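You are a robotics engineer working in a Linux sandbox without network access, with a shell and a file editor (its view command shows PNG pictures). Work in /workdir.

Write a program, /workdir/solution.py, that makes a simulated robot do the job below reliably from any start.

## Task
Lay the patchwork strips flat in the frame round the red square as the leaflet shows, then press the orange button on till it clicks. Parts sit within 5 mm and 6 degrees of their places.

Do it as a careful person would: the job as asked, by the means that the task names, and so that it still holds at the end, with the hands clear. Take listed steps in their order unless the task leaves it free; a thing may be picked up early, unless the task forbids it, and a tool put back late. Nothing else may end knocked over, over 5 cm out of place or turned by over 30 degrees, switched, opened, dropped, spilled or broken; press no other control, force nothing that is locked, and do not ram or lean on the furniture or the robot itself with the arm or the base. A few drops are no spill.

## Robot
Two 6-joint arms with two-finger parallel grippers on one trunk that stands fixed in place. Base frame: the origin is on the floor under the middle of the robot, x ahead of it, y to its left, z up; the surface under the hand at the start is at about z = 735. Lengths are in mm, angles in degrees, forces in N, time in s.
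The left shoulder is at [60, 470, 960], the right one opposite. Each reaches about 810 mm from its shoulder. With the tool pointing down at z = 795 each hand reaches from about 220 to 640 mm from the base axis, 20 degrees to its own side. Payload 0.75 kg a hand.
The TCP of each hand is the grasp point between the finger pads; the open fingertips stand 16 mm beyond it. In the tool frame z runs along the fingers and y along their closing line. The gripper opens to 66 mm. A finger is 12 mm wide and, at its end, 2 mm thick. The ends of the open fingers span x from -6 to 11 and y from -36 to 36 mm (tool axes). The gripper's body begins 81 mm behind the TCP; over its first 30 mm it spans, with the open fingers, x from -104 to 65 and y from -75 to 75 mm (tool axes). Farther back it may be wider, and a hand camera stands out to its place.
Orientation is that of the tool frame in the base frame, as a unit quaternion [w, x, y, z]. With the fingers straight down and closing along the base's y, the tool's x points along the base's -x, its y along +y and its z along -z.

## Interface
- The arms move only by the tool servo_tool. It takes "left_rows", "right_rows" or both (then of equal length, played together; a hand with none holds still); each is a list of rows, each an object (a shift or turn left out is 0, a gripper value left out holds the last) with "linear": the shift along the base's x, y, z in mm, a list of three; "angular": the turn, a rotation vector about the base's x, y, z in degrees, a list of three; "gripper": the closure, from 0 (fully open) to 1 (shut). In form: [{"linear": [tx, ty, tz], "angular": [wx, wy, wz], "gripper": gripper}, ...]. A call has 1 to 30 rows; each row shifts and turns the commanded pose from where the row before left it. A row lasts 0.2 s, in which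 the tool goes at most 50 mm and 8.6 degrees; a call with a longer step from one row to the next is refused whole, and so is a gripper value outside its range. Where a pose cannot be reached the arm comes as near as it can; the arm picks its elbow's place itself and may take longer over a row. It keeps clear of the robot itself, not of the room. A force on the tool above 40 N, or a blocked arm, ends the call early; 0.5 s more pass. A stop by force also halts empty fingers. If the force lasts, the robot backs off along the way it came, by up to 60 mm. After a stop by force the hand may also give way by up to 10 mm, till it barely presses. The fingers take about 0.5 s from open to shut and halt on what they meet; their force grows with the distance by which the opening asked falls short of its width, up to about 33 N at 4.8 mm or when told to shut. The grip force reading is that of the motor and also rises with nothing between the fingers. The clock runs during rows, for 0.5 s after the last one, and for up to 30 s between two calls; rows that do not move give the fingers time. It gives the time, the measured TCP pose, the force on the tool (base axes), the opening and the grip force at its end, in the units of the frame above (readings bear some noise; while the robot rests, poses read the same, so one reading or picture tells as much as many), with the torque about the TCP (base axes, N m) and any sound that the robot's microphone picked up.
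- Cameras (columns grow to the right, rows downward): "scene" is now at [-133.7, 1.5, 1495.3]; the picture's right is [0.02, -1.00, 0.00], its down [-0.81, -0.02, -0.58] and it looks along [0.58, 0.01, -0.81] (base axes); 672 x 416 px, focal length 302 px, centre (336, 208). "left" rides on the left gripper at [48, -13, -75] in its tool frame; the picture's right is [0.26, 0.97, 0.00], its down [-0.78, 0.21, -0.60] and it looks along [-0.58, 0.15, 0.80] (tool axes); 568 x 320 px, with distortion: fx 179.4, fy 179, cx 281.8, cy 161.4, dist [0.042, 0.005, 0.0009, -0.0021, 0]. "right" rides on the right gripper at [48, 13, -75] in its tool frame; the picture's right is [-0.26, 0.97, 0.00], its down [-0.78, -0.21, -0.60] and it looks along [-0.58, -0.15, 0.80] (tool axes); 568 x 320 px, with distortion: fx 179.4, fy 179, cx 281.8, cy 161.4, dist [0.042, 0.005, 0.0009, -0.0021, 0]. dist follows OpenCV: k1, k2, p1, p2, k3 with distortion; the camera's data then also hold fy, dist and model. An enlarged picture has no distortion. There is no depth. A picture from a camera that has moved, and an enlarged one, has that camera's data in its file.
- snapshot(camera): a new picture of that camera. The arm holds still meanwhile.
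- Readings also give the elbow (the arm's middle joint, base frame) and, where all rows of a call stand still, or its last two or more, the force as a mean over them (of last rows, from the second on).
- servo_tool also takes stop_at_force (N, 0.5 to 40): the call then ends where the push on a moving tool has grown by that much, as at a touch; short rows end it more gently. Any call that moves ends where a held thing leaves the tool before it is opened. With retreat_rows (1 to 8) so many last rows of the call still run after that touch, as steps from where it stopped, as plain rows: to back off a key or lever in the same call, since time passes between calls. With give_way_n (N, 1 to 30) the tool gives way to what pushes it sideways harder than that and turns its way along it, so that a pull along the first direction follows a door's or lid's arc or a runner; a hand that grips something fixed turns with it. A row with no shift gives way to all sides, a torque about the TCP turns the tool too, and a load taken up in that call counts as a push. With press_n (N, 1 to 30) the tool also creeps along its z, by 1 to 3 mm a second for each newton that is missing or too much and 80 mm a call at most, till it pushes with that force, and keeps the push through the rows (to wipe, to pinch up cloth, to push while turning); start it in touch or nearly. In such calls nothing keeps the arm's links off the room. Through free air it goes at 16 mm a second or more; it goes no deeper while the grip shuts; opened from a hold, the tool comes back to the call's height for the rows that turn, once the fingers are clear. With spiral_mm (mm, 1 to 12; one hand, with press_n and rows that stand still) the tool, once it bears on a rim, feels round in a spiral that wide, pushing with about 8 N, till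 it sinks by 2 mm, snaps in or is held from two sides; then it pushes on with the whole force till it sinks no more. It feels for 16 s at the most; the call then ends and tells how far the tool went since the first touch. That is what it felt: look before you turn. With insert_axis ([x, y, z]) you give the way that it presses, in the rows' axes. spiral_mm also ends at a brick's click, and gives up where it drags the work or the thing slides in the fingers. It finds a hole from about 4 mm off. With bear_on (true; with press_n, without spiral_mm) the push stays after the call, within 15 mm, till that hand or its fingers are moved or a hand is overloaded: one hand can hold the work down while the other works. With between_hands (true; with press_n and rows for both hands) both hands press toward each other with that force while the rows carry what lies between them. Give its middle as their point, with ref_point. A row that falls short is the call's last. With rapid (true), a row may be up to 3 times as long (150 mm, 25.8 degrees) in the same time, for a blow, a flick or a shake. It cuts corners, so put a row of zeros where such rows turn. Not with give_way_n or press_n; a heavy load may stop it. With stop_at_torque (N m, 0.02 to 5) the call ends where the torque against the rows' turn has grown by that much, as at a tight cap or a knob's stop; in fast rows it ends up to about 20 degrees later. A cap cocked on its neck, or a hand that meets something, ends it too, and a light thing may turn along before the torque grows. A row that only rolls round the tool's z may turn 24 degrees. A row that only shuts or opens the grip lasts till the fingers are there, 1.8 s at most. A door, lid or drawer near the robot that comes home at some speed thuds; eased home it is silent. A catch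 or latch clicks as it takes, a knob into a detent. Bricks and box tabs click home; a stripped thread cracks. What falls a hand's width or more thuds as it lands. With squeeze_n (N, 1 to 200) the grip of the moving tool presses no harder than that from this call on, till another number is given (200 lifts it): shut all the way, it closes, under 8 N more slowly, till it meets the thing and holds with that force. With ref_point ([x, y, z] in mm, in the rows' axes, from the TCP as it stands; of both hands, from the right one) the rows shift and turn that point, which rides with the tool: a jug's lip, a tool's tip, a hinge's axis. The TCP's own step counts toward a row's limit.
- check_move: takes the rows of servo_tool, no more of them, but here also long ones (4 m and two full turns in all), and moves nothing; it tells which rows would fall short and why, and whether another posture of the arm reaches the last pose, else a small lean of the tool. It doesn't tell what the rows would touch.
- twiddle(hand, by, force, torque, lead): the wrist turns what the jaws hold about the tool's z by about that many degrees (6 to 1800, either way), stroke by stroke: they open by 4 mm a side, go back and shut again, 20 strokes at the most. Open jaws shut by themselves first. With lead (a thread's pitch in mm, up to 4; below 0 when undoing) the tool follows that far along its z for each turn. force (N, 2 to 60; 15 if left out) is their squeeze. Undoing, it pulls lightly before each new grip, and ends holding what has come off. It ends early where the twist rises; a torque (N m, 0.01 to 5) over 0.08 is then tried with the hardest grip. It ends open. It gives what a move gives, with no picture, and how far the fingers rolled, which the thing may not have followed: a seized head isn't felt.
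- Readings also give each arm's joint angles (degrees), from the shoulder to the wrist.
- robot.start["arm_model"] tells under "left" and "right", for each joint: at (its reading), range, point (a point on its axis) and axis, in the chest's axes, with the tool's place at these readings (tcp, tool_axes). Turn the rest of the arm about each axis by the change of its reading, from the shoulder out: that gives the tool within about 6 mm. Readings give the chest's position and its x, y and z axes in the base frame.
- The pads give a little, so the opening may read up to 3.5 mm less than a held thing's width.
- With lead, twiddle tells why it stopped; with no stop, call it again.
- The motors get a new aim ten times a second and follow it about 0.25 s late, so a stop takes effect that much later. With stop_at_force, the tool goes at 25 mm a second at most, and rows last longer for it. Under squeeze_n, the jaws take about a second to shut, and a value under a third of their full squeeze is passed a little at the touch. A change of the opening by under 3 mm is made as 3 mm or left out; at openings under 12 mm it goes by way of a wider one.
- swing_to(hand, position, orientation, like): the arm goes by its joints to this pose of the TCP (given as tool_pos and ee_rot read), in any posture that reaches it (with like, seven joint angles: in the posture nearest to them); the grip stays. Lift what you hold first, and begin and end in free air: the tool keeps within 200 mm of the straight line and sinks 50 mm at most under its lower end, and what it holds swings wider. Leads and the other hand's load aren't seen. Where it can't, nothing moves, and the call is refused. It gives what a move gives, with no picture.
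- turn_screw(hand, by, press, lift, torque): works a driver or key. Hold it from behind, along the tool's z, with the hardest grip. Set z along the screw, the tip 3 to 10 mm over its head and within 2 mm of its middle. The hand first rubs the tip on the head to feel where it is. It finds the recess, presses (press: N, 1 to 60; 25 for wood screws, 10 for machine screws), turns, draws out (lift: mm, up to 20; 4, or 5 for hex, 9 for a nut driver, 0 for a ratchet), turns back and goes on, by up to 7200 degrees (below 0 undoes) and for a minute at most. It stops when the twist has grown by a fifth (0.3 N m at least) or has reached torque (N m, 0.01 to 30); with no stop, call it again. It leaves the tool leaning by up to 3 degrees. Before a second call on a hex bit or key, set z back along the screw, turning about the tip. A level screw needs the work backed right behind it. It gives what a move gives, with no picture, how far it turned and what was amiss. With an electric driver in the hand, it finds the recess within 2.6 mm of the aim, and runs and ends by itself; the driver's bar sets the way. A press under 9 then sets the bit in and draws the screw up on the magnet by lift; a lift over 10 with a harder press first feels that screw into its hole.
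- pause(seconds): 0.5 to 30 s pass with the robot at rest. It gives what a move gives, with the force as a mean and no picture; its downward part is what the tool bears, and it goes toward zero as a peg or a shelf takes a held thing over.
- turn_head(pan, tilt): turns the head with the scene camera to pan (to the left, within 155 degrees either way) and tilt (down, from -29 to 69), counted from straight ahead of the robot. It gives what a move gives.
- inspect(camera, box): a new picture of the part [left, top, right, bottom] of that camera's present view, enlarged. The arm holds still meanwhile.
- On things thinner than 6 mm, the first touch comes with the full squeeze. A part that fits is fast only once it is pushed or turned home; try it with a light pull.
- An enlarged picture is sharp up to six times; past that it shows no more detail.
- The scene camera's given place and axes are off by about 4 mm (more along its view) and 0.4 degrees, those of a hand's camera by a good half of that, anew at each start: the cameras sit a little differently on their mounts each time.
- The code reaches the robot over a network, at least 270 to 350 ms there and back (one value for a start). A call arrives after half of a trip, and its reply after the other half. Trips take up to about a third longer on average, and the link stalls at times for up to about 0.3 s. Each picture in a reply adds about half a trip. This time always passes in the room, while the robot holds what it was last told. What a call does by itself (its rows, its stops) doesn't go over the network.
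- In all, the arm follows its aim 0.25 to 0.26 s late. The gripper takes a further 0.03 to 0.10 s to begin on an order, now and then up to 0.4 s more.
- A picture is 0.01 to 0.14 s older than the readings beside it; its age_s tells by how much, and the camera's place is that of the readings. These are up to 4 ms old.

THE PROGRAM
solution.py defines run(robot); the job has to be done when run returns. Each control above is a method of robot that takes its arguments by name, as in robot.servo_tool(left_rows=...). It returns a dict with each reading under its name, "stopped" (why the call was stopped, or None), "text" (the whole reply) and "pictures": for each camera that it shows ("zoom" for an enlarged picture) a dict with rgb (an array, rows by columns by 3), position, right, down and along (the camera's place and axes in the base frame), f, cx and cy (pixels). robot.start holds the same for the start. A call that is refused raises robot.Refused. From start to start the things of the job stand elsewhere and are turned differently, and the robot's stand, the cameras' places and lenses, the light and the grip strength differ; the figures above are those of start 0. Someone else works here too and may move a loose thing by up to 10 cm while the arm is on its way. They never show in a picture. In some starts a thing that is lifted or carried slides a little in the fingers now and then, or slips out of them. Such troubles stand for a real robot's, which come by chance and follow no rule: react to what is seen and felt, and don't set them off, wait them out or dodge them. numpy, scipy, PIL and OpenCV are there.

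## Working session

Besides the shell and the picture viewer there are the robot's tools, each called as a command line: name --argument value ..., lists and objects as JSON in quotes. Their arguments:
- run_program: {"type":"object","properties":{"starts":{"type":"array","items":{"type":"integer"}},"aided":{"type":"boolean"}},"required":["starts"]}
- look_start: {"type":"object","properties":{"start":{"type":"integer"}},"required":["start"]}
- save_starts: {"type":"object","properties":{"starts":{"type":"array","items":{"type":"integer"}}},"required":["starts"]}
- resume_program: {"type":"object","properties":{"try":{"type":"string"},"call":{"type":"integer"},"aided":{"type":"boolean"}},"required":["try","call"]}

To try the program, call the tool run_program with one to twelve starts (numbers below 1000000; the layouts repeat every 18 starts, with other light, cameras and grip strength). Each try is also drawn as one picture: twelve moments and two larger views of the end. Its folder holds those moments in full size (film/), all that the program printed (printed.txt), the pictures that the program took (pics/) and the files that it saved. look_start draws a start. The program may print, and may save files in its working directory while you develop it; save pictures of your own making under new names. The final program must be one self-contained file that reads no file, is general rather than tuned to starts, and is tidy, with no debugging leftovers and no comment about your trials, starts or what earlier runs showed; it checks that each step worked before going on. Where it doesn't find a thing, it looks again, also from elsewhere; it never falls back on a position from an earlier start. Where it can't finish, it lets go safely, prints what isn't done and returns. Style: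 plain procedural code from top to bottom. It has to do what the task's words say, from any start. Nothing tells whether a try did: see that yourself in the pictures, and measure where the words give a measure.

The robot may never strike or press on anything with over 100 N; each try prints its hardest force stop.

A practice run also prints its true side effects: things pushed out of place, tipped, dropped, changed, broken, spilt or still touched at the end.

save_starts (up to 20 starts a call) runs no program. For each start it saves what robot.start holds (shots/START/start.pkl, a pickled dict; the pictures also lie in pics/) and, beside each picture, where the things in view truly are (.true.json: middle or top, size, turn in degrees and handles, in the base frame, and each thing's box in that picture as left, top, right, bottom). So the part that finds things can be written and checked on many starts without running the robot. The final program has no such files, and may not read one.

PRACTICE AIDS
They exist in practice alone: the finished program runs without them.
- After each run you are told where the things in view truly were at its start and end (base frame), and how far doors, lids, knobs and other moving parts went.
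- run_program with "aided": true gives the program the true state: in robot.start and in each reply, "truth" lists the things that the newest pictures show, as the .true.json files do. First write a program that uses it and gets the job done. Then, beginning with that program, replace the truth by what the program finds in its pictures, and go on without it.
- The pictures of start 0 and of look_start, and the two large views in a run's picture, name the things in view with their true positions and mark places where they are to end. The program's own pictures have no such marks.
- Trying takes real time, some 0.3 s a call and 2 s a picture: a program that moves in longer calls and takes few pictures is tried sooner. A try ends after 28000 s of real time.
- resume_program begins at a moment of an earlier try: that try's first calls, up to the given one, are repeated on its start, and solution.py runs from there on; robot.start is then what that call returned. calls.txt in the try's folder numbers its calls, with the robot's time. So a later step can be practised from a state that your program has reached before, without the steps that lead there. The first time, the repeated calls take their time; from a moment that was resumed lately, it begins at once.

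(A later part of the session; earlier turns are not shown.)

run_program --starts '[72,74,76,77,79,82,83,84]' --aided true

```text
start 72: the program ran to its end; ended at 969 s after 476 calls; force stops 0; side effects: none; picture: runs/040_start72/film.png
truly, at the start (base frame, mm): patchwork frame middle [510.0, -10.0, 755.0], turned -90.0 degrees; red centre square middle [357.0, -85.0, 749.0], turned 89.0 degrees; yellow patchwork strip middle [349.0, -11.0, 749.0], turned -87.0 degrees; pink patchwork strip middle [303.0, -164.0, 749.0], turned 90.0 degrees; teal patchwork strip middle [623.0, 420.0, 749.0], turned -1.0 degrees; blue patchwork strip middle [658.0, 303.0, 749.0], turned 104.0 degrees; cream patchwork strip middle [312.0, -267.0, 749.0], turned -88.0 degrees; yellow patchwork strip middle [557.0, 375.0, 749.0], turned 99.0 degrees; green patchwork strip middle [508.0, -446.0, 749.0], turned 122.0 degrees; purple patchwork strip middle [513.0, -220.0, 749.0], turned -88.0 degrees; pink patchwork strip middle [430.0, 431.0, 749.0], turned -93.0 degrees; white patchwork strip middle [358.0, -230.0, 749.0], turned -90.0 degrees; blue patchwork strip middle [612.0, 324.0, 749.0], turned -90.0 degrees; teal patchwork strip middle [546.0, 220.0, 749.0], turned -90.0 degrees; yellow patchwork strip middle [425.0, -420.0, 749.0], turned 80.0 degrees; cream patchwork strip middle [486.0, 304.0, 749.0], turned -89.0 degrees
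truly, at the end (base frame, mm): patchwork frame middle [410.0, -10.0, 755.0], turned -90.0 degrees; red centre square middle [410.0, -10.0, 756.0], turned 1.0 degrees; yellow patchwork strip middle [441.0, -9.0, 756.0], turned -89.0 degrees; pink patchwork strip middle [421.0, -39.0, 756.0], turned -179.0 degrees; teal patchwork strip middle [380.0, -22.0, 756.0], turned -90.0 degrees; blue patchwork strip middle [409.0, 20.0, 756.0], turned -180.0 degrees; cream patchwork strip middle [442.0, -16.0, 772.0], turned 88.0 degrees; yellow patchwork strip middle [557.0, 375.0, 749.0], turned 99.0 degrees; green patchwork strip middle [508.0, -446.0, 749.0], turned 122.0 degrees; purple patchwork strip middle [513.0, -220.0, 749.0], turned -88.0 degrees; pink patchwork strip middle [430.0, 431.0, 749.0], turned -93.0 degrees; white patchwork strip middle [358.0, -230.0, 749.0], turned -90.0 degrees; blue patchwork strip middle [612.0, 324.0, 749.0], turned -90.0 degrees; teal patchwork strip middle [546.0, 220.0, 749.0], turned -90.0 degrees; yellow patchwork strip middle [425.0, -420.0, 749.0], turned 80.0 degrees; cream patchwork strip middle [486.0, 304.0, 749.0], turned -89.0 degrees
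Looking again: the pink 60 mm strip slipped out
Looking again: the cream 80 mm strip slipped out
Looking again: the yellow 40 mm strip is nowhere to be seen
Looking again: the yellow 40 mm strip is nowhere to be seen
Looking again: the yellow 40 mm strip is nowhere to be seen
Looking again: the yellow 40 mm strip is nowhere to be seen
Not done. Not in place: yellow 40 mm strip, yellow 100 mm strip, green 100 mm strip, purple 120 mm strip, pink 120 mm strip, white 140 mm strip, blue 140 mm strip, teal 160 mm strip, yellow 160 mm strip, cream 180 mm strip, purple 180 mm strip, green 200 mm strip, orange button
calls 476 real 825 cpu 142

start 74: the program ran to its end; ended at 2275 s after 1106 calls; force stops 0; side effects: none; picture: runs/040_start74/film.png
truly, at the start (base frame, mm): patchwork frame middle [510.0, -10.0, 755.0], turned -90.0 degrees; red centre square middle [343.0, -70.0, 749.0], turned -78.0 degrees; yellow patchwork strip middle [303.0, -6.0, 749.0], turned -168.0 degrees; pink patchwork strip middle [308.0, -146.0, 749.0], turned -118.0 degrees; teal patchwork strip middle [548.0, 364.0, 749.0], turned -92.0 degrees; blue patchwork strip middle [623.0, 157.0, 749.0], turned 54.0 degrees; cream patchwork strip middle [337.0, -414.0, 749.0], turned -82.0 degrees; yellow patchwork strip middle [377.0, 413.0, 749.0], turned -137.0 degrees; green patchwork strip middle [518.0, -364.0, 749.0], turned -93.0 degrees; purple patchwork strip middle [513.0, -220.0, 749.0], turned -88.0 degrees; pink patchwork strip middle [325.0, 165.0, 749.0], turned -86.0 degrees; white patchwork strip middle [358.0, -275.0, 749.0], turned -74.0 degrees; blue patchwork strip middle [638.0, 341.0, 749.0], turned -113.0 degrees; teal patchwork strip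 middle [546.0, 220.0, 749.0], turned -90.0 degrees; yellow patchwork strip middle [434.0, -334.0, 749.0], turned -89.0 degrees; cream patchwork strip middle [487.0, 304.0, 749.0], turned -89.0 degrees
truly, at the end (base frame, mm): patchwork frame middle [504.0, -45.0, 755.0], turned -92.0 degrees; red centre square middle [504.0, -46.0, 756.0], turned 88.0 degrees; yellow patchwork strip middle [533.0, -47.0, 756.0], turned 88.0 degrees; pink patchwork strip middle [512.0, -76.0, 756.0], turned -2.0 degrees; teal patchwork strip middle [473.0, -54.0, 756.0], turned 88.0 degrees; blue patchwork strip middle [504.0, -16.0, 756.0], turned 178.0 degrees; cream patchwork strip middle [553.0, -47.0, 756.0], turned 88.0 degrees; yellow patchwork strip middle [511.0, -96.0, 756.0], turned -2.0 degrees; green patchwork strip middle [453.0, -54.0, 756.0], turned 88.0 degrees; purple patchwork strip middle [505.0, 5.0, 756.0], turned 178.0 degrees; pink patchwork strip middle [573.0, -48.0, 756.0], turned -92.0 degrees; white patchwork strip middle [511.0, -115.0, 756.0], turned -2.0 degrees; blue patchwork strip middle [433.0, -53.0, 756.0], turned 88.0 degrees; teal patchwork strip middle [506.0, 24.0, 756.0], turned -2.0 degrees; yellow patchwork strip middle [593.0, -48.0, 756.0], turned 88.0 degrees; cream patchwork strip middle [511.0, -136.0, 756.0], turned -2.0 degrees
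Looking again: the frame is not where it was
Looking again: the teal 60 mm strip slipped out
Looking again: the teal 60 mm strip lies otherwise than it seemed
Looking again: the yellow 100 mm strip slipped out
Looking again: the orange button slipped out
Done: the strips lie in the frame and the button has clicked on.
calls 1106 real 1952 cpu 290

start 76: the program ran to its end; ended at 2070 s after 999 calls; force stops 0; side effects: none; picture: runs/040_start76/film.png
truly, at the start (base frame, mm): patchwork frame middle [510.0, -10.0, 755.0], turned -90.0 degrees; red centre square middle [309.0, -59.0, 749.0], turned -18.0 degrees; yellow patchwork strip middle [342.0, 115.0, 749.0], turned -7.0 degrees; pink patchwork strip middle [382.0, -196.0, 749.0], turned -67.0 degrees; teal patchwork strip middle [441.0, 434.0, 748.0], turned 102.0 degrees; blue patchwork strip middle [608.0, 180.0, 749.0], turned -88.0 degrees; cream patchwork strip middle [353.0, -431.0, 749.0], turned -115.0 degrees; yellow patchwork strip middle [346.0, 401.0, 749.0], turned -144.0 degrees; green patchwork strip middle [518.0, -364.0, 749.0], turned -93.0 degrees; purple patchwork strip middle [513.0, -220.0, 749.0], turned -88.0 degrees; pink patchwork strip middle [352.0, 200.0, 749.0], turned -90.0 degrees; white patchwork strip middle [311.0, -195.0, 749.0], turned 107.0 degrees; blue patchwork strip middle [612.0, 324.0, 749.0], turned -90.0 degrees; teal patchwork strip middle [550.0, 244.0, 749.0], turned 77.0 degrees; yellow patchwork strip middle [434.0, -334.0, 749.0], turned -89.0 degrees; cream patchwork strip middle [538.0, 446.0, 748.0], turned 86.0 degrees
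truly, at the end (base frame, mm): patchwork frame middle [508.0, -3.0, 755.0], turned -90.0 degrees; red centre square middle [508.0, -3.0, 756.0], turned 180.0 degrees; yellow patchwork strip middle [537.0, -4.0, 756.0], turned 90.0 degrees; pink patchwork strip middle [516.0, -33.0, 756.0], turned -1.0 degrees; teal patchwork strip middle [477.0, -13.0, 756.0], turned -90.0 degrees; blue patchwork strip middle [507.0, 27.0, 756.0], turned 0.0 degrees; cream patchwork strip middle [557.0, -4.0, 756.0], turned 90.0 degrees; yellow patchwork strip middle [517.0, -53.0, 756.0], turned -1.0 degrees; green patchwork strip middle [457.0, -13.0, 756.0], turned -90.0 degrees; purple patchwork strip middle [507.0, 46.0, 756.0], turned 180.0 degrees; pink patchwork strip middle [577.0, -4.0, 756.0], turned 90.0 degrees; white patchwork strip middle [517.0, -73.0, 756.0], turned 179.0 degrees; blue patchwork strip middle [437.0, -13.0, 756.0], turned -90.0 degrees; teal patchwork strip middle [508.0, 66.0, 756.0], turned 180.0 degrees; yellow patchwork strip middle [597.0, -4.0, 756.0], turned 90.0 degrees; cream patchwork strip middle [517.0, -94.0, 756.0], turned 180.0 degrees
Looking again: the white 140 mm strip is not where it should be
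Looking again: the blue 80 mm strip slipped out
Looking again: the purple 120 mm strip slipped out
Looking again: the purple 120 mm strip lies otherwise than it seemed
Looking again: the pink 120 mm strip slipped out
Looking again: the pink 120 mm strip lies otherwise than it seemed
Looking again: the cream 180 mm strip slipped out
Looking again: the table does not look as it did
Looking again: the cream 180 mm strip is not where it should be
Done: the strips lie in the frame and the button has clicked on.
calls 999 real 1790 cpu 292

start 77: the program ran to its end; ended at 1001 s after 495 calls; force stops 0; side effects: none; picture: runs/040_start77/film.png
truly, at the start (base frame, mm): patchwork frame middle [461.0, -52.0, 755.0], turned -89.0 degrees; red centre square middle [295.0, -114.0, 749.0], turned -77.0 degrees; yellow patchwork strip middle [286.0, -11.0, 749.0], turned -130.0 degrees; pink patchwork strip middle [358.0, -212.0, 749.0], turned 156.0 degrees; teal patchwork strip middle [506.0, 347.0, 749.0], turned 177.0 degrees; blue patchwork strip middle [557.0, 139.0, 749.0], turned -87.0 degrees; cream patchwork strip middle [327.0, -375.0, 749.0], turned 125.0 degrees; yellow patchwork strip middle [304.0, 355.0, 749.0], turned -155.0 degrees; green patchwork strip middle [351.0, -512.0, 746.0], turned 171.0 degrees; purple patchwork strip middle [466.0, -262.0, 749.0], turned -87.0 degrees; pink patchwork strip middle [300.0, 156.0, 749.0], turned -89.0 degrees; white patchwork strip middle [280.0, -221.0, 749.0], turned -70.0 degrees; blue patchwork strip middle [559.0, 283.0, 749.0], turned -89.0 degrees; teal patchwork strip middle [494.0, 178.0, 749.0], turned -89.0 degrees; yellow patchwork strip middle [420.0, -372.0, 749.0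], turned 85.0 degrees; cream patchwork strip middle [417.0, 369.0, 749.0], turned 98.0 degrees
truly, at the end (base frame, mm): patchwork frame middle [408.0, -54.0, 755.0], turned -90.0 degrees; red centre square middle [408.0, -54.0, 756.0], turned 89.0 degrees; yellow patchwork strip middle [437.0, -55.0, 756.0], turned 89.0 degrees; pink patchwork strip middle [416.0, -84.0, 756.0], turned 179.0 degrees; teal patchwork strip middle [377.0, -64.0, 756.0], turned -92.0 degrees; blue patchwork strip middle [408.0, -23.0, 756.0], turned 0.0 degrees; cream patchwork strip middle [457.0, -54.0, 756.0], turned 89.0 degrees; yellow patchwork strip middle [411.0, -108.0, 756.0], turned -3.0 degrees; green patchwork strip middle [351.0, -512.0, 746.0], turned 171.0 degrees; purple patchwork strip middle [466.0, -262.0, 749.0], turned -87.0 degrees; pink patchwork strip middle [300.0, 156.0, 749.0], turned -89.0 degrees; white patchwork strip middle [280.0, -221.0, 749.0], turned -70.0 degrees; blue patchwork strip middle [559.0, 283.0, 749.0], turned -89.0 degrees; teal patchwork strip middle [494.0, 178.0, 749.0], turned -89.0 degrees; yellow patchwork strip middle [420.0, -372.0, 749.0], turned 85.0 degrees; cream patchwork strip middle [370.0, -290.0, 749.0], turned -107.0 degrees
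Looking again: the teal 60 mm strip slipped out
Looking again: the yellow 100 mm strip slipped out
Looking again: the yellow 100 mm strip is not in the fingers
Looking again: the yellow 100 mm strip is not in the fingers
Not done. Not in place: yellow 100 mm strip, green 100 mm strip, purple 120 mm strip, pink 120 mm strip, white 140 mm strip, blue 140 mm strip, teal 160 mm strip, yellow 160 mm strip, cream 180 mm strip, purple 180 mm strip, green 200 mm strip, orange button
calls 495 real 868 cpu 149

start 79: the program ran to its end; ended at 1021 s after 519 calls; force stops 0; side effects: none; picture: runs/040_start79/film.png
truly, at the start (base frame, mm): patchwork frame middle [510.0, -10.0, 755.0], turned -90.0 degrees; red centre square middle [346.0, -97.0, 749.0], turned 176.0 degrees; yellow patchwork strip middle [351.0, -13.0, 749.0], turned -25.0 degrees; pink patchwork strip middle [472.0, -383.0, 749.0], turned 49.0 degrees; teal patchwork strip middle [469.0, 392.0, 749.0], turned 84.0 degrees; blue patchwork strip middle [612.0, 203.0, 749.0], turned -3.0 degrees; cream patchwork strip middle [508.0, -466.0, 747.0], turned 59.0 degrees; yellow patchwork strip middle [326.0, 400.0, 749.0], turned -48.0 degrees; green patchwork strip middle [586.0, -386.0, 749.0], turned -174.0 degrees; purple patchwork strip middle [520.0, -275.0, 749.0], turned 75.0 degrees; pink patchwork strip middle [344.0, 145.0, 749.0], turned 94.0 degrees; white patchwork strip middle [326.0, -206.0, 749.0], turned 96.0 degrees; blue patchwork strip middle [677.0, 353.0, 745.0], turned -95.0 degrees; teal patchwork strip middle [546.0, 220.0, 749.0], turned -90.0 degrees; yellow patchwork strip middle [378.0, -219.0, 749.0], turned -93.0 degrees; cream patchwork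 strip middle [492.0, 254.0, 749.0], turned 101.0 degrees
truly, at the end (base frame, mm): patchwork frame middle [403.0, -8.0, 755.0], turned -90.0 degrees; red centre square middle [403.0, -8.0, 756.0], turned 0.0 degrees; yellow patchwork strip middle [433.0, -9.0, 756.0], turned -90.0 degrees; pink patchwork strip middle [412.0, -41.0, 756.0], turned 179.0 degrees; teal patchwork strip middle [373.0, -18.0, 756.0], turned -90.0 degrees; blue patchwork strip middle [403.0, 22.0, 756.0], turned 0.0 degrees; cream patchwork strip middle [454.0, -8.0, 756.0], turned 89.0 degrees; yellow patchwork strip middle [413.0, -73.0, 758.0], turned 178.0 degrees; green patchwork strip middle [586.0, -386.0, 749.0], turned -174.0 degrees; purple patchwork strip middle [520.0, -275.0, 749.0], turned 75.0 degrees; pink patchwork strip middle [353.0, 203.0, 749.0], turned 86.0 degrees; white patchwork strip middle [326.0, -206.0, 749.0], turned 96.0 degrees; blue patchwork strip middle [677.0, 353.0, 745.0], turned -95.0 degrees; teal patchwork strip middle [546.0, 220.0, 749.0], turned -90.0 degrees; yellow patchwork strip middle [378.0, -219.0, 749.0], turned -93.0 degrees; cream patchwork strip middle [540.0, 351.0, 749.0], turned 42.0 degrees
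Looking again: the yellow 100 mm strip slipped out
Looking again: the yellow 100 mm strip lies otherwise than it seemed
Looking again: the yellow 100 mm strip lies otherwise than it seemed
Looking again: the yellow 100 mm strip is not in the fingers
Looking again: the yellow 100 mm strip is not where it should be
Not done. Not in place: yellow 100 mm strip, green 100 mm strip, purple 120 mm strip, pink 120 mm strip, white 140 mm strip, blue 140 mm strip, teal 160 mm strip, yellow 160 mm strip, cream 180 mm strip, purple 180 mm strip, green 200 mm strip, orange button
calls 519 real 911 cpu 170

start 82: the program ran to its end; ended at 2244 s after 1108 calls; force stops 0; side effects: none; picture: runs/040_start82/film.png
truly, at the start (base frame, mm): patchwork frame middle [507.0, -49.0, 755.0], turned -90.0 degrees; red centre square middle [318.0, -136.0, 749.0], turned 17.0 degrees; yellow patchwork strip middle [393.0, 199.0, 749.0], turned 59.0 degrees; pink patchwork strip middle [575.0, -430.0, 749.0], turned -149.0 degrees; teal patchwork strip middle [431.0, 376.0, 749.0], turned 78.0 degrees; blue patchwork strip middle [660.0, 206.0, 748.0], turned -171.0 degrees; cream patchwork strip middle [324.0, -386.0, 749.0], turned -155.0 degrees; yellow patchwork strip middle [330.0, 331.0, 749.0], turned 141.0 degrees; green patchwork strip middle [467.0, -507.0, 745.0], turned 175.0 degrees; purple patchwork strip middle [510.0, -259.0, 749.0], turned -88.0 degrees; pink patchwork strip middle [329.0, 181.0, 749.0], turned -67.0 degrees; white patchwork strip middle [351.0, -228.0, 749.0], turned 32.0 degrees; blue patchwork strip middle [661.0, 272.0, 748.0], turned -9.0 degrees; teal patchwork strip middle [543.0, 181.0, 749.0], turned -90.0 degrees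; yellow patchwork strip middle [430.0, -373.0, 749.0], turned -89.0 degrees; cream patchwork strip middle [484.0, 265.0, 749.0], turned -89.0 degrees
truly, at the end (base frame, mm): patchwork frame middle [500.0, -37.0, 755.0], turned -90.0 degrees; red centre square middle [499.0, -37.0, 756.0], turned 180.0 degrees; yellow patchwork strip middle [529.0, -37.0, 756.0], turned 90.0 degrees; pink patchwork strip middle [507.0, -67.0, 756.0], turned 0.0 degrees; teal patchwork strip middle [468.0, -47.0, 756.0], turned 90.0 degrees; blue patchwork strip middle [498.0, -7.0, 756.0], turned 0.0 degrees; cream patchwork strip middle [548.0, -37.0, 756.0], turned -90.0 degrees; yellow patchwork strip middle [508.0, -87.0, 756.0], turned 180.0 degrees; green patchwork strip middle [448.0, -47.0, 756.0], turned -90.0 degrees; purple patchwork strip middle [498.0, 13.0, 756.0], turned 0.0 degrees; pink patchwork strip middle [568.0, -38.0, 756.0], turned 90.0 degrees; white patchwork strip middle [508.0, -107.0, 756.0], turned 180.0 degrees; blue patchwork strip middle [429.0, -47.0, 756.0], turned -90.0 degrees; teal patchwork strip middle [499.0, 33.0, 756.0], turned 180.0 degrees; yellow patchwork strip middle [588.0, -38.0, 756.0], turned 90.0 degrees; cream patchwork strip middle [509.0, -127.0, 756.0], turned 0.0 degrees
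Looking again: the orange button lies otherwise than it seemed
Looking again: the red square slipped out
Looking again: the blue 80 mm strip slipped out
Looking again: the cream 80 mm strip slipped out
Looking again: the green 100 mm strip lies otherwise than it seemed
Looking again: the teal 160 mm strip slipped out
Looking again: the purple 180 mm strip slipped out
Done: the strips lie in the frame and the button has clicked on.
calls 1108 real 1901 cpu 296

start 83: the program ran to its end; ended at 2146 s after 1070 calls; force stops 0; side effects: none; picture: runs/040_start83/film.png
truly, at the start (base frame, mm): patchwork frame middle [565.0, -120.0, 755.0], turned -89.0 degrees; red centre square middle [410.0, -235.0, 749.0], turned 9.0 degrees; yellow patchwork strip middle [522.0, 135.0, 749.0], turned -54.0 degrees; pink patchwork strip middle [480.0, -291.0, 749.0], turned 139.0 degrees; teal patchwork strip middle [611.0, 269.0, 749.0], turned 130.0 degrees; blue patchwork strip middle [646.0, 63.0, 749.0], turned 114.0 degrees; cream patchwork strip middle [625.0, -505.0, 749.0], turned 107.0 degrees; yellow patchwork strip middle [350.0, 167.0, 749.0], turned -82.0 degrees; green patchwork strip middle [365.0, -450.0, 749.0], turned 96.0 degrees; purple patchwork strip middle [571.0, -330.0, 749.0], turned -87.0 degrees; pink patchwork strip middle [412.0, 71.0, 749.0], turned -90.0 degrees; white patchwork strip middle [416.0, -343.0, 749.0], turned -89.0 degrees; blue patchwork strip middle [687.0, 219.0, 749.0], turned 110.0 degrees; teal patchwork strip middle [598.0, 110.0, 749.0], turned -89.0 degrees; yellow patchwork strip middle [493.0, -446.0, 749.0], turned -88.0 degrees; cream patchwork strip middle [575.0, 348.0, 743.0], turned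 177.0 degrees
truly, at the end (base frame, mm): patchwork frame middle [559.0, -112.0, 755.0], turned -90.0 degrees; red centre square middle [558.0, -112.0, 756.0], turned -180.0 degrees; yellow patchwork strip middle [588.0, -112.0, 756.0], turned -90.0 degrees; pink patchwork strip middle [567.0, -142.0, 756.0], turned -180.0 degrees; teal patchwork strip middle [527.0, -122.0, 756.0], turned 90.0 degrees; blue patchwork strip middle [557.0, -82.0, 756.0], turned -180.0 degrees; cream patchwork strip middle [607.0, -111.0, 756.0], turned -90.0 degrees; yellow patchwork strip middle [567.0, -161.0, 756.0], turned -180.0 degrees; green patchwork strip middle [507.0, -122.0, 756.0], turned 90.0 degrees; purple patchwork strip middle [557.0, -62.0, 756.0], turned -180.0 degrees; pink patchwork strip middle [627.0, -112.0, 756.0], turned -90.0 degrees; white patchwork strip middle [568.0, -182.0, 756.0], turned 0.0 degrees; blue patchwork strip middle [488.0, -123.0, 756.0], turned 90.0 degrees; teal patchwork strip middle [557.0, -42.0, 756.0], turned 0.0 degrees; yellow patchwork strip middle [647.0, -112.0, 756.0], turned 90.0 degrees; cream patchwork strip middle [568.0, -202.0, 756.0], turned 0.0 degrees
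Looking again: the red square is not where it should be
Looking again: the yellow 100 mm strip lies otherwise than it seemed
Looking again: the purple 120 mm strip slipped out
Looking again: the cream 180 mm strip lies otherwise than it seemed
Looking again: the purple 180 mm strip slipped out
Looking again: the cream 180 mm strip is not in the fingers
Looking again: the cream 180 mm strip is not where it should be
Looking again: the white 140 mm strip lies otherwise than it seemed
Looking again: the white 140 mm strip lies otherwise than it seemed
Done: the strips lie in the frame and the button has clicked on.
calls 1070 real 1881 cpu 311

start 84: the program ran to its end; ended at 2429 s after 1201 calls; force stops 1, the hardest at 40 N; side effects: none; picture: runs/040_start84/film.png
truly, at the start (base frame, mm): patchwork frame middle [510.0, -10.0, 755.0], turned -90.0 degrees; red centre square middle [343.0, -70.0, 749.0], turned -78.0 degrees; yellow patchwork strip middle [346.0, 118.0, 749.0], turned -1.0 degrees; pink patchwork strip middle [426.0, -160.0, 749.0], turned 4.0 degrees; teal patchwork strip middle [538.0, 435.0, 748.0], turned -159.0 degrees; blue patchwork strip middle [608.0, 180.0, 749.0], turned -88.0 degrees; cream patchwork strip middle [304.0, -346.0, 749.0], turned -116.0 degrees; yellow patchwork strip middle [348.0, 387.0, 749.0], turned -169.0 degrees; green patchwork strip middle [511.0, -410.0, 749.0], turned 179.0 degrees; purple patchwork strip middle [482.0, -200.0, 749.0], turned 3.0 degrees; pink patchwork strip middle [351.0, 238.0, 749.0], turned -95.0 degrees; white patchwork strip middle [358.0, -230.0, 749.0], turned -90.0 degrees; blue patchwork strip middle [633.0, 315.0, 749.0], turned 102.0 degrees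; teal patchwork strip middle [546.0, 220.0, 749.0], turned -90.0 degrees; yellow patchwork strip middle [434.0, -334.0, 749.0], turned -89.0 degrees; cream patchwork strip middle [487.0, 304.0, 749.0], turned -89.0 degrees
truly, at the end (base frame, mm): patchwork frame middle [506.0, -61.0, 755.0], turned -91.0 degrees; red centre square middle [505.0, -61.0, 756.0], turned 89.0 degrees; yellow patchwork strip middle [535.0, -61.0, 756.0], turned -91.0 degrees; pink patchwork strip middle [513.0, -91.0, 756.0], turned -1.0 degrees; teal patchwork strip middle [474.0, -70.0, 756.0], turned -91.0 degrees; blue patchwork strip middle [505.0, -31.0, 756.0], turned -1.0 degrees; cream patchwork strip middle [555.0, -62.0, 756.0], turned 89.0 degrees; yellow patchwork strip middle [514.0, -111.0, 756.0], turned -1.0 degrees; green patchwork strip middle [454.0, -70.0, 756.0], turned 89.0 degrees; purple patchwork strip middle [505.0, -11.0, 756.0], turned -1.0 degrees; pink patchwork strip middle [574.0, -63.0, 756.0], turned -91.0 degrees; white patchwork strip middle [514.0, -131.0, 756.0], turned -1.0 degrees; blue patchwork strip middle [435.0, -70.0, 756.0], turned -91.0 degrees; teal patchwork strip middle [506.0, 9.0, 756.0], turned -1.0 degrees; yellow patchwork strip middle [595.0, -63.0, 756.0], turned 89.0 degrees; cream patchwork strip middle [514.0, -151.0, 756.0], turned -1.0 degrees
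Looking again: the teal 60 mm strip slipped out
Looking again: stopped in row 6 (left hand): the force on the tool passed its limit at 40 N (the readings are from after the stop); the commanded pose is now the measured one
Looking again: the teal 60 mm strip is not where it should be
Looking again: the teal 60 mm strip lies otherwise than it seemed
Looking again: the teal 60 mm strip lies otherwise than it seemed
Looking again: the teal 60 mm strip lies otherwise than it seemed
Looking again: the frame is not where it was
Looking again: the green 100 mm strip slipped out
Looking again: the hand has come down on something
Looking again: the green 100 mm strip lies otherwise than it seemed
Looking again: the green 100 mm strip lies otherwise than it seemed
Looking again: the blue 140 mm strip slipped out
Looking again: the blue 140 mm strip is not where it should be
Looking again: the green 200 mm strip slipped out
Looking again: the green 200 mm strip lies otherwise than it seemed
Done: the strips lie in the frame and the button has clicked on.
calls 1201 real 2136 cpu 351
```

```bash
cd /workdir && ls && cat build.py && wc src/* && python3 build.py final && wc solution.py && python3 -c "import ast;ast.parse(open('solution.py').read())"
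```

```text
H.pkl
S.pkl
W.pkl
WW.pkl
bak024
bak025
bak026
bak030
bak032
build.py
cases.py
dev.py
devhead.py
devtail.py
e1.py
ed.py
ends.py
exp
ident.py
kin.py
lays.py
lib.py
m.jpg
m.png
m2.png
mont.py
o1.txt
o2.txt
p30.py
pics
replay.py
rng.sh
rounds.py
runs
shots
show.sh
solution.py
src
start0
t1.py
t10.py
t11.py
t12.py
t13.py
t14.py
t15.py
t16.py
t17.py
t18.py
t19.py
t2.py
t20.py
t21.py
t22.py
t23.py
t24.py
t24b.py
t25.py
t26.py
t27.py
t28.py
t29.py
t3.py
t30.py
t31.py
t32.py
t33.py
t34.py
t34b.py
t35.py
t36.py
t37.py
t38.py
t39.py
t4.py
t40.py
t41.py
t42.py
t43.py
t44.py
t45.py
t46.py
t47.py
t48.py
t49.py
t5.py
t50.py
t51.py
t52.py
t53.py
t54.py
t55.py
t56.py
t57.py
t58.py
t59.py
t6.py
t60.py
t61.py
t62.py
t7.py
t8.py
t9.py
tab.py
import sys,glob,re
files=sorted(glob.glob('src/[a-z]_*.py'))
s='\n'.join(open(f).read() for f in files)
if 'final' in sys.argv: s=''.join(l for l in s.splitlines(True) if not l.rstrip().endswith('# dev'))
else:
    for a in sys.argv[1:]: s+='\n'+open(a).read()
    s+=open('devhead.py').read()+open('devtail.py').read()
open('solution.py','w').write(s); compile(s,'solution.py','exec'); print(len(s.splitlines()),'lines')
   231   1235   9375 src/a_geometry.py
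   202   1376  10603 src/b_fit.py
   264   1912  14839 src/c_survey.py
   269   1757  13482 src/d_motion.py
   418   2705  21720 src/e_look.py
   173   1456  10608 src/f_plan.py
   396   2474  19794 src/g_hands.py
    97    476   4161 src/h_task.py
  2050  13391 104582 total
2012 lines
  2012  13003 101207 solution.py
```

```bash
cd /workdir && cat src/h_task*
```

```text
# ---------------------------------------------------------------- the job

MOST_TRIES = 16        # for any one piece, and for the frame
FARTHEST = "yellow 160 mm strip"


def in_place(bodies, piece):
    pinned = piece["turns"] > 2 and bodies["orange button"]["clicked"]
    return pinned or piece["laid"] and near_place(bodies, piece) and fault_of(bodies, piece) < 5


def try_once_more(body):
    body["tries"] += 1
    return body["tries"] <= MOST_TRIES


def next_step(job):
    """Does what the table, as last seen, calls for; false when the job is done or cannot be done."""
    bodies, frame, button = job["bodies"], job["bodies"]["frame"], job["bodies"]["orange button"]
    todo = [piece for piece in pieces(bodies) if not in_place(bodies, piece)]
    begun = any(near_place(bodies, piece) for piece in pieces(bodies))
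    goal = frame_goal(bodies)
    draw = (inverse(goal) @ frame["pose"])[0, 3]
    if draw < (40 if begun else 20) or in_place(bodies, bodies[FARTHEST]) or frame["tries"] >= MOST_TRIES / 2:
        goal, draw = frame["pose"], 0
    space = lane(frame["pose"], goal)
    in_way = [piece for piece in todo[0 if draw else 1:] if piece["pose"] is not None and not near_place(bodies, piece)
              and clearance(corners_of(piece, piece["pose"]), [space]).min() < (6 if draw else -8)]
    # A turned square comes first; of the strips the outermost, for it pushes the others along.
    askew = sorted((piece for piece in todo[::-1] if piece is not button and near_place(bodies, piece)),
                   key=lambda piece: (piece["ring"] > 0, len(piece["pushes"])))
    back = (inverse(frame["pose"]) @ job.get("frame's place", frame["pose"]))[0, 3]
    body = (in_way or [frame] * bool(draw) or askew or todo or [frame if button["clicked"] else button])[0]
    if not try_once_more(body):
        return False
    if body.pop("hemmed in", False) and body["pose"] is not None and not near_place(bodies, body):
        shove(job, body)
    elif in_way:
        move_piece(job, body, goal, [space])
    elif draw:
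        job.setdefault("frame's place", frame["pose"])
        slide_frame(job, -draw)
    elif askew and (body["sure"] or body["ring"] == len(RINGS)) and body["tries"] % 6:
        (push_home if body["ring"] else square_up)(job, body)
    elif todo and body["pose"] is None:
        body["tries"] += 3
        search_from_above(job, body)
    elif todo:
        move_piece(job, body, goal, [])
    elif not button["clicked"]:
        press_home(job, button)
    elif back > 15 and overhang(bodies) < OVERHANG + 7 and not frame.get("stuck"):
        slide_frame(job, back)
    else:
        return False
    return True


def run(robot):
    arms = [make_arm(robot, "left", 1), make_arm(robot, "right", -1)]
    job = {"robot": robot, "bodies": make_bodies(), "arms": arms, "setbacks": 0}
    bodies = job["bodies"]
    DEV["job"] = job  # dev
    busy = True
    while busy and job["setbacks"] < 15:
        try:
            if bodies["leaflet"]["pose"] is None:
                for arm in arms:
                    follow(arm, line(arm["read"], parking_pose(arm), 40))
                first_look(job)
            for arm in arms:
                withdraw(job, arm)
            look_round(job)
            for arm in arms:
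                if not arm["sightings"]:
                    calibrate(job, arm)
                    withdraw(job, arm)
            busy, job["setbacks"] = next_step(job), 0
        except (Setback, robot.Refused) as setback:
            print("Looking again:", setback)
            note("SETBACK", setback)  # dev
            job["setbacks"] += 1

    for arm in arms:
        try:
            withdraw(job, arm)
        except (Setback, robot.Refused) as setback:
            print(f"The {arm['name']} arm could not withdraw:", setback)

    left = [piece["name"] for piece in pieces(bodies) if not in_place(bodies, piece)]
    if left:
        print("Not done. Not in place:", ", ".join(left))
    elif not bodies["orange button"]["clicked"]:
        print("Not done: the button has not clicked.")
    else:
        print("Done: the strips lie in the frame and the button has clicked on.")
```

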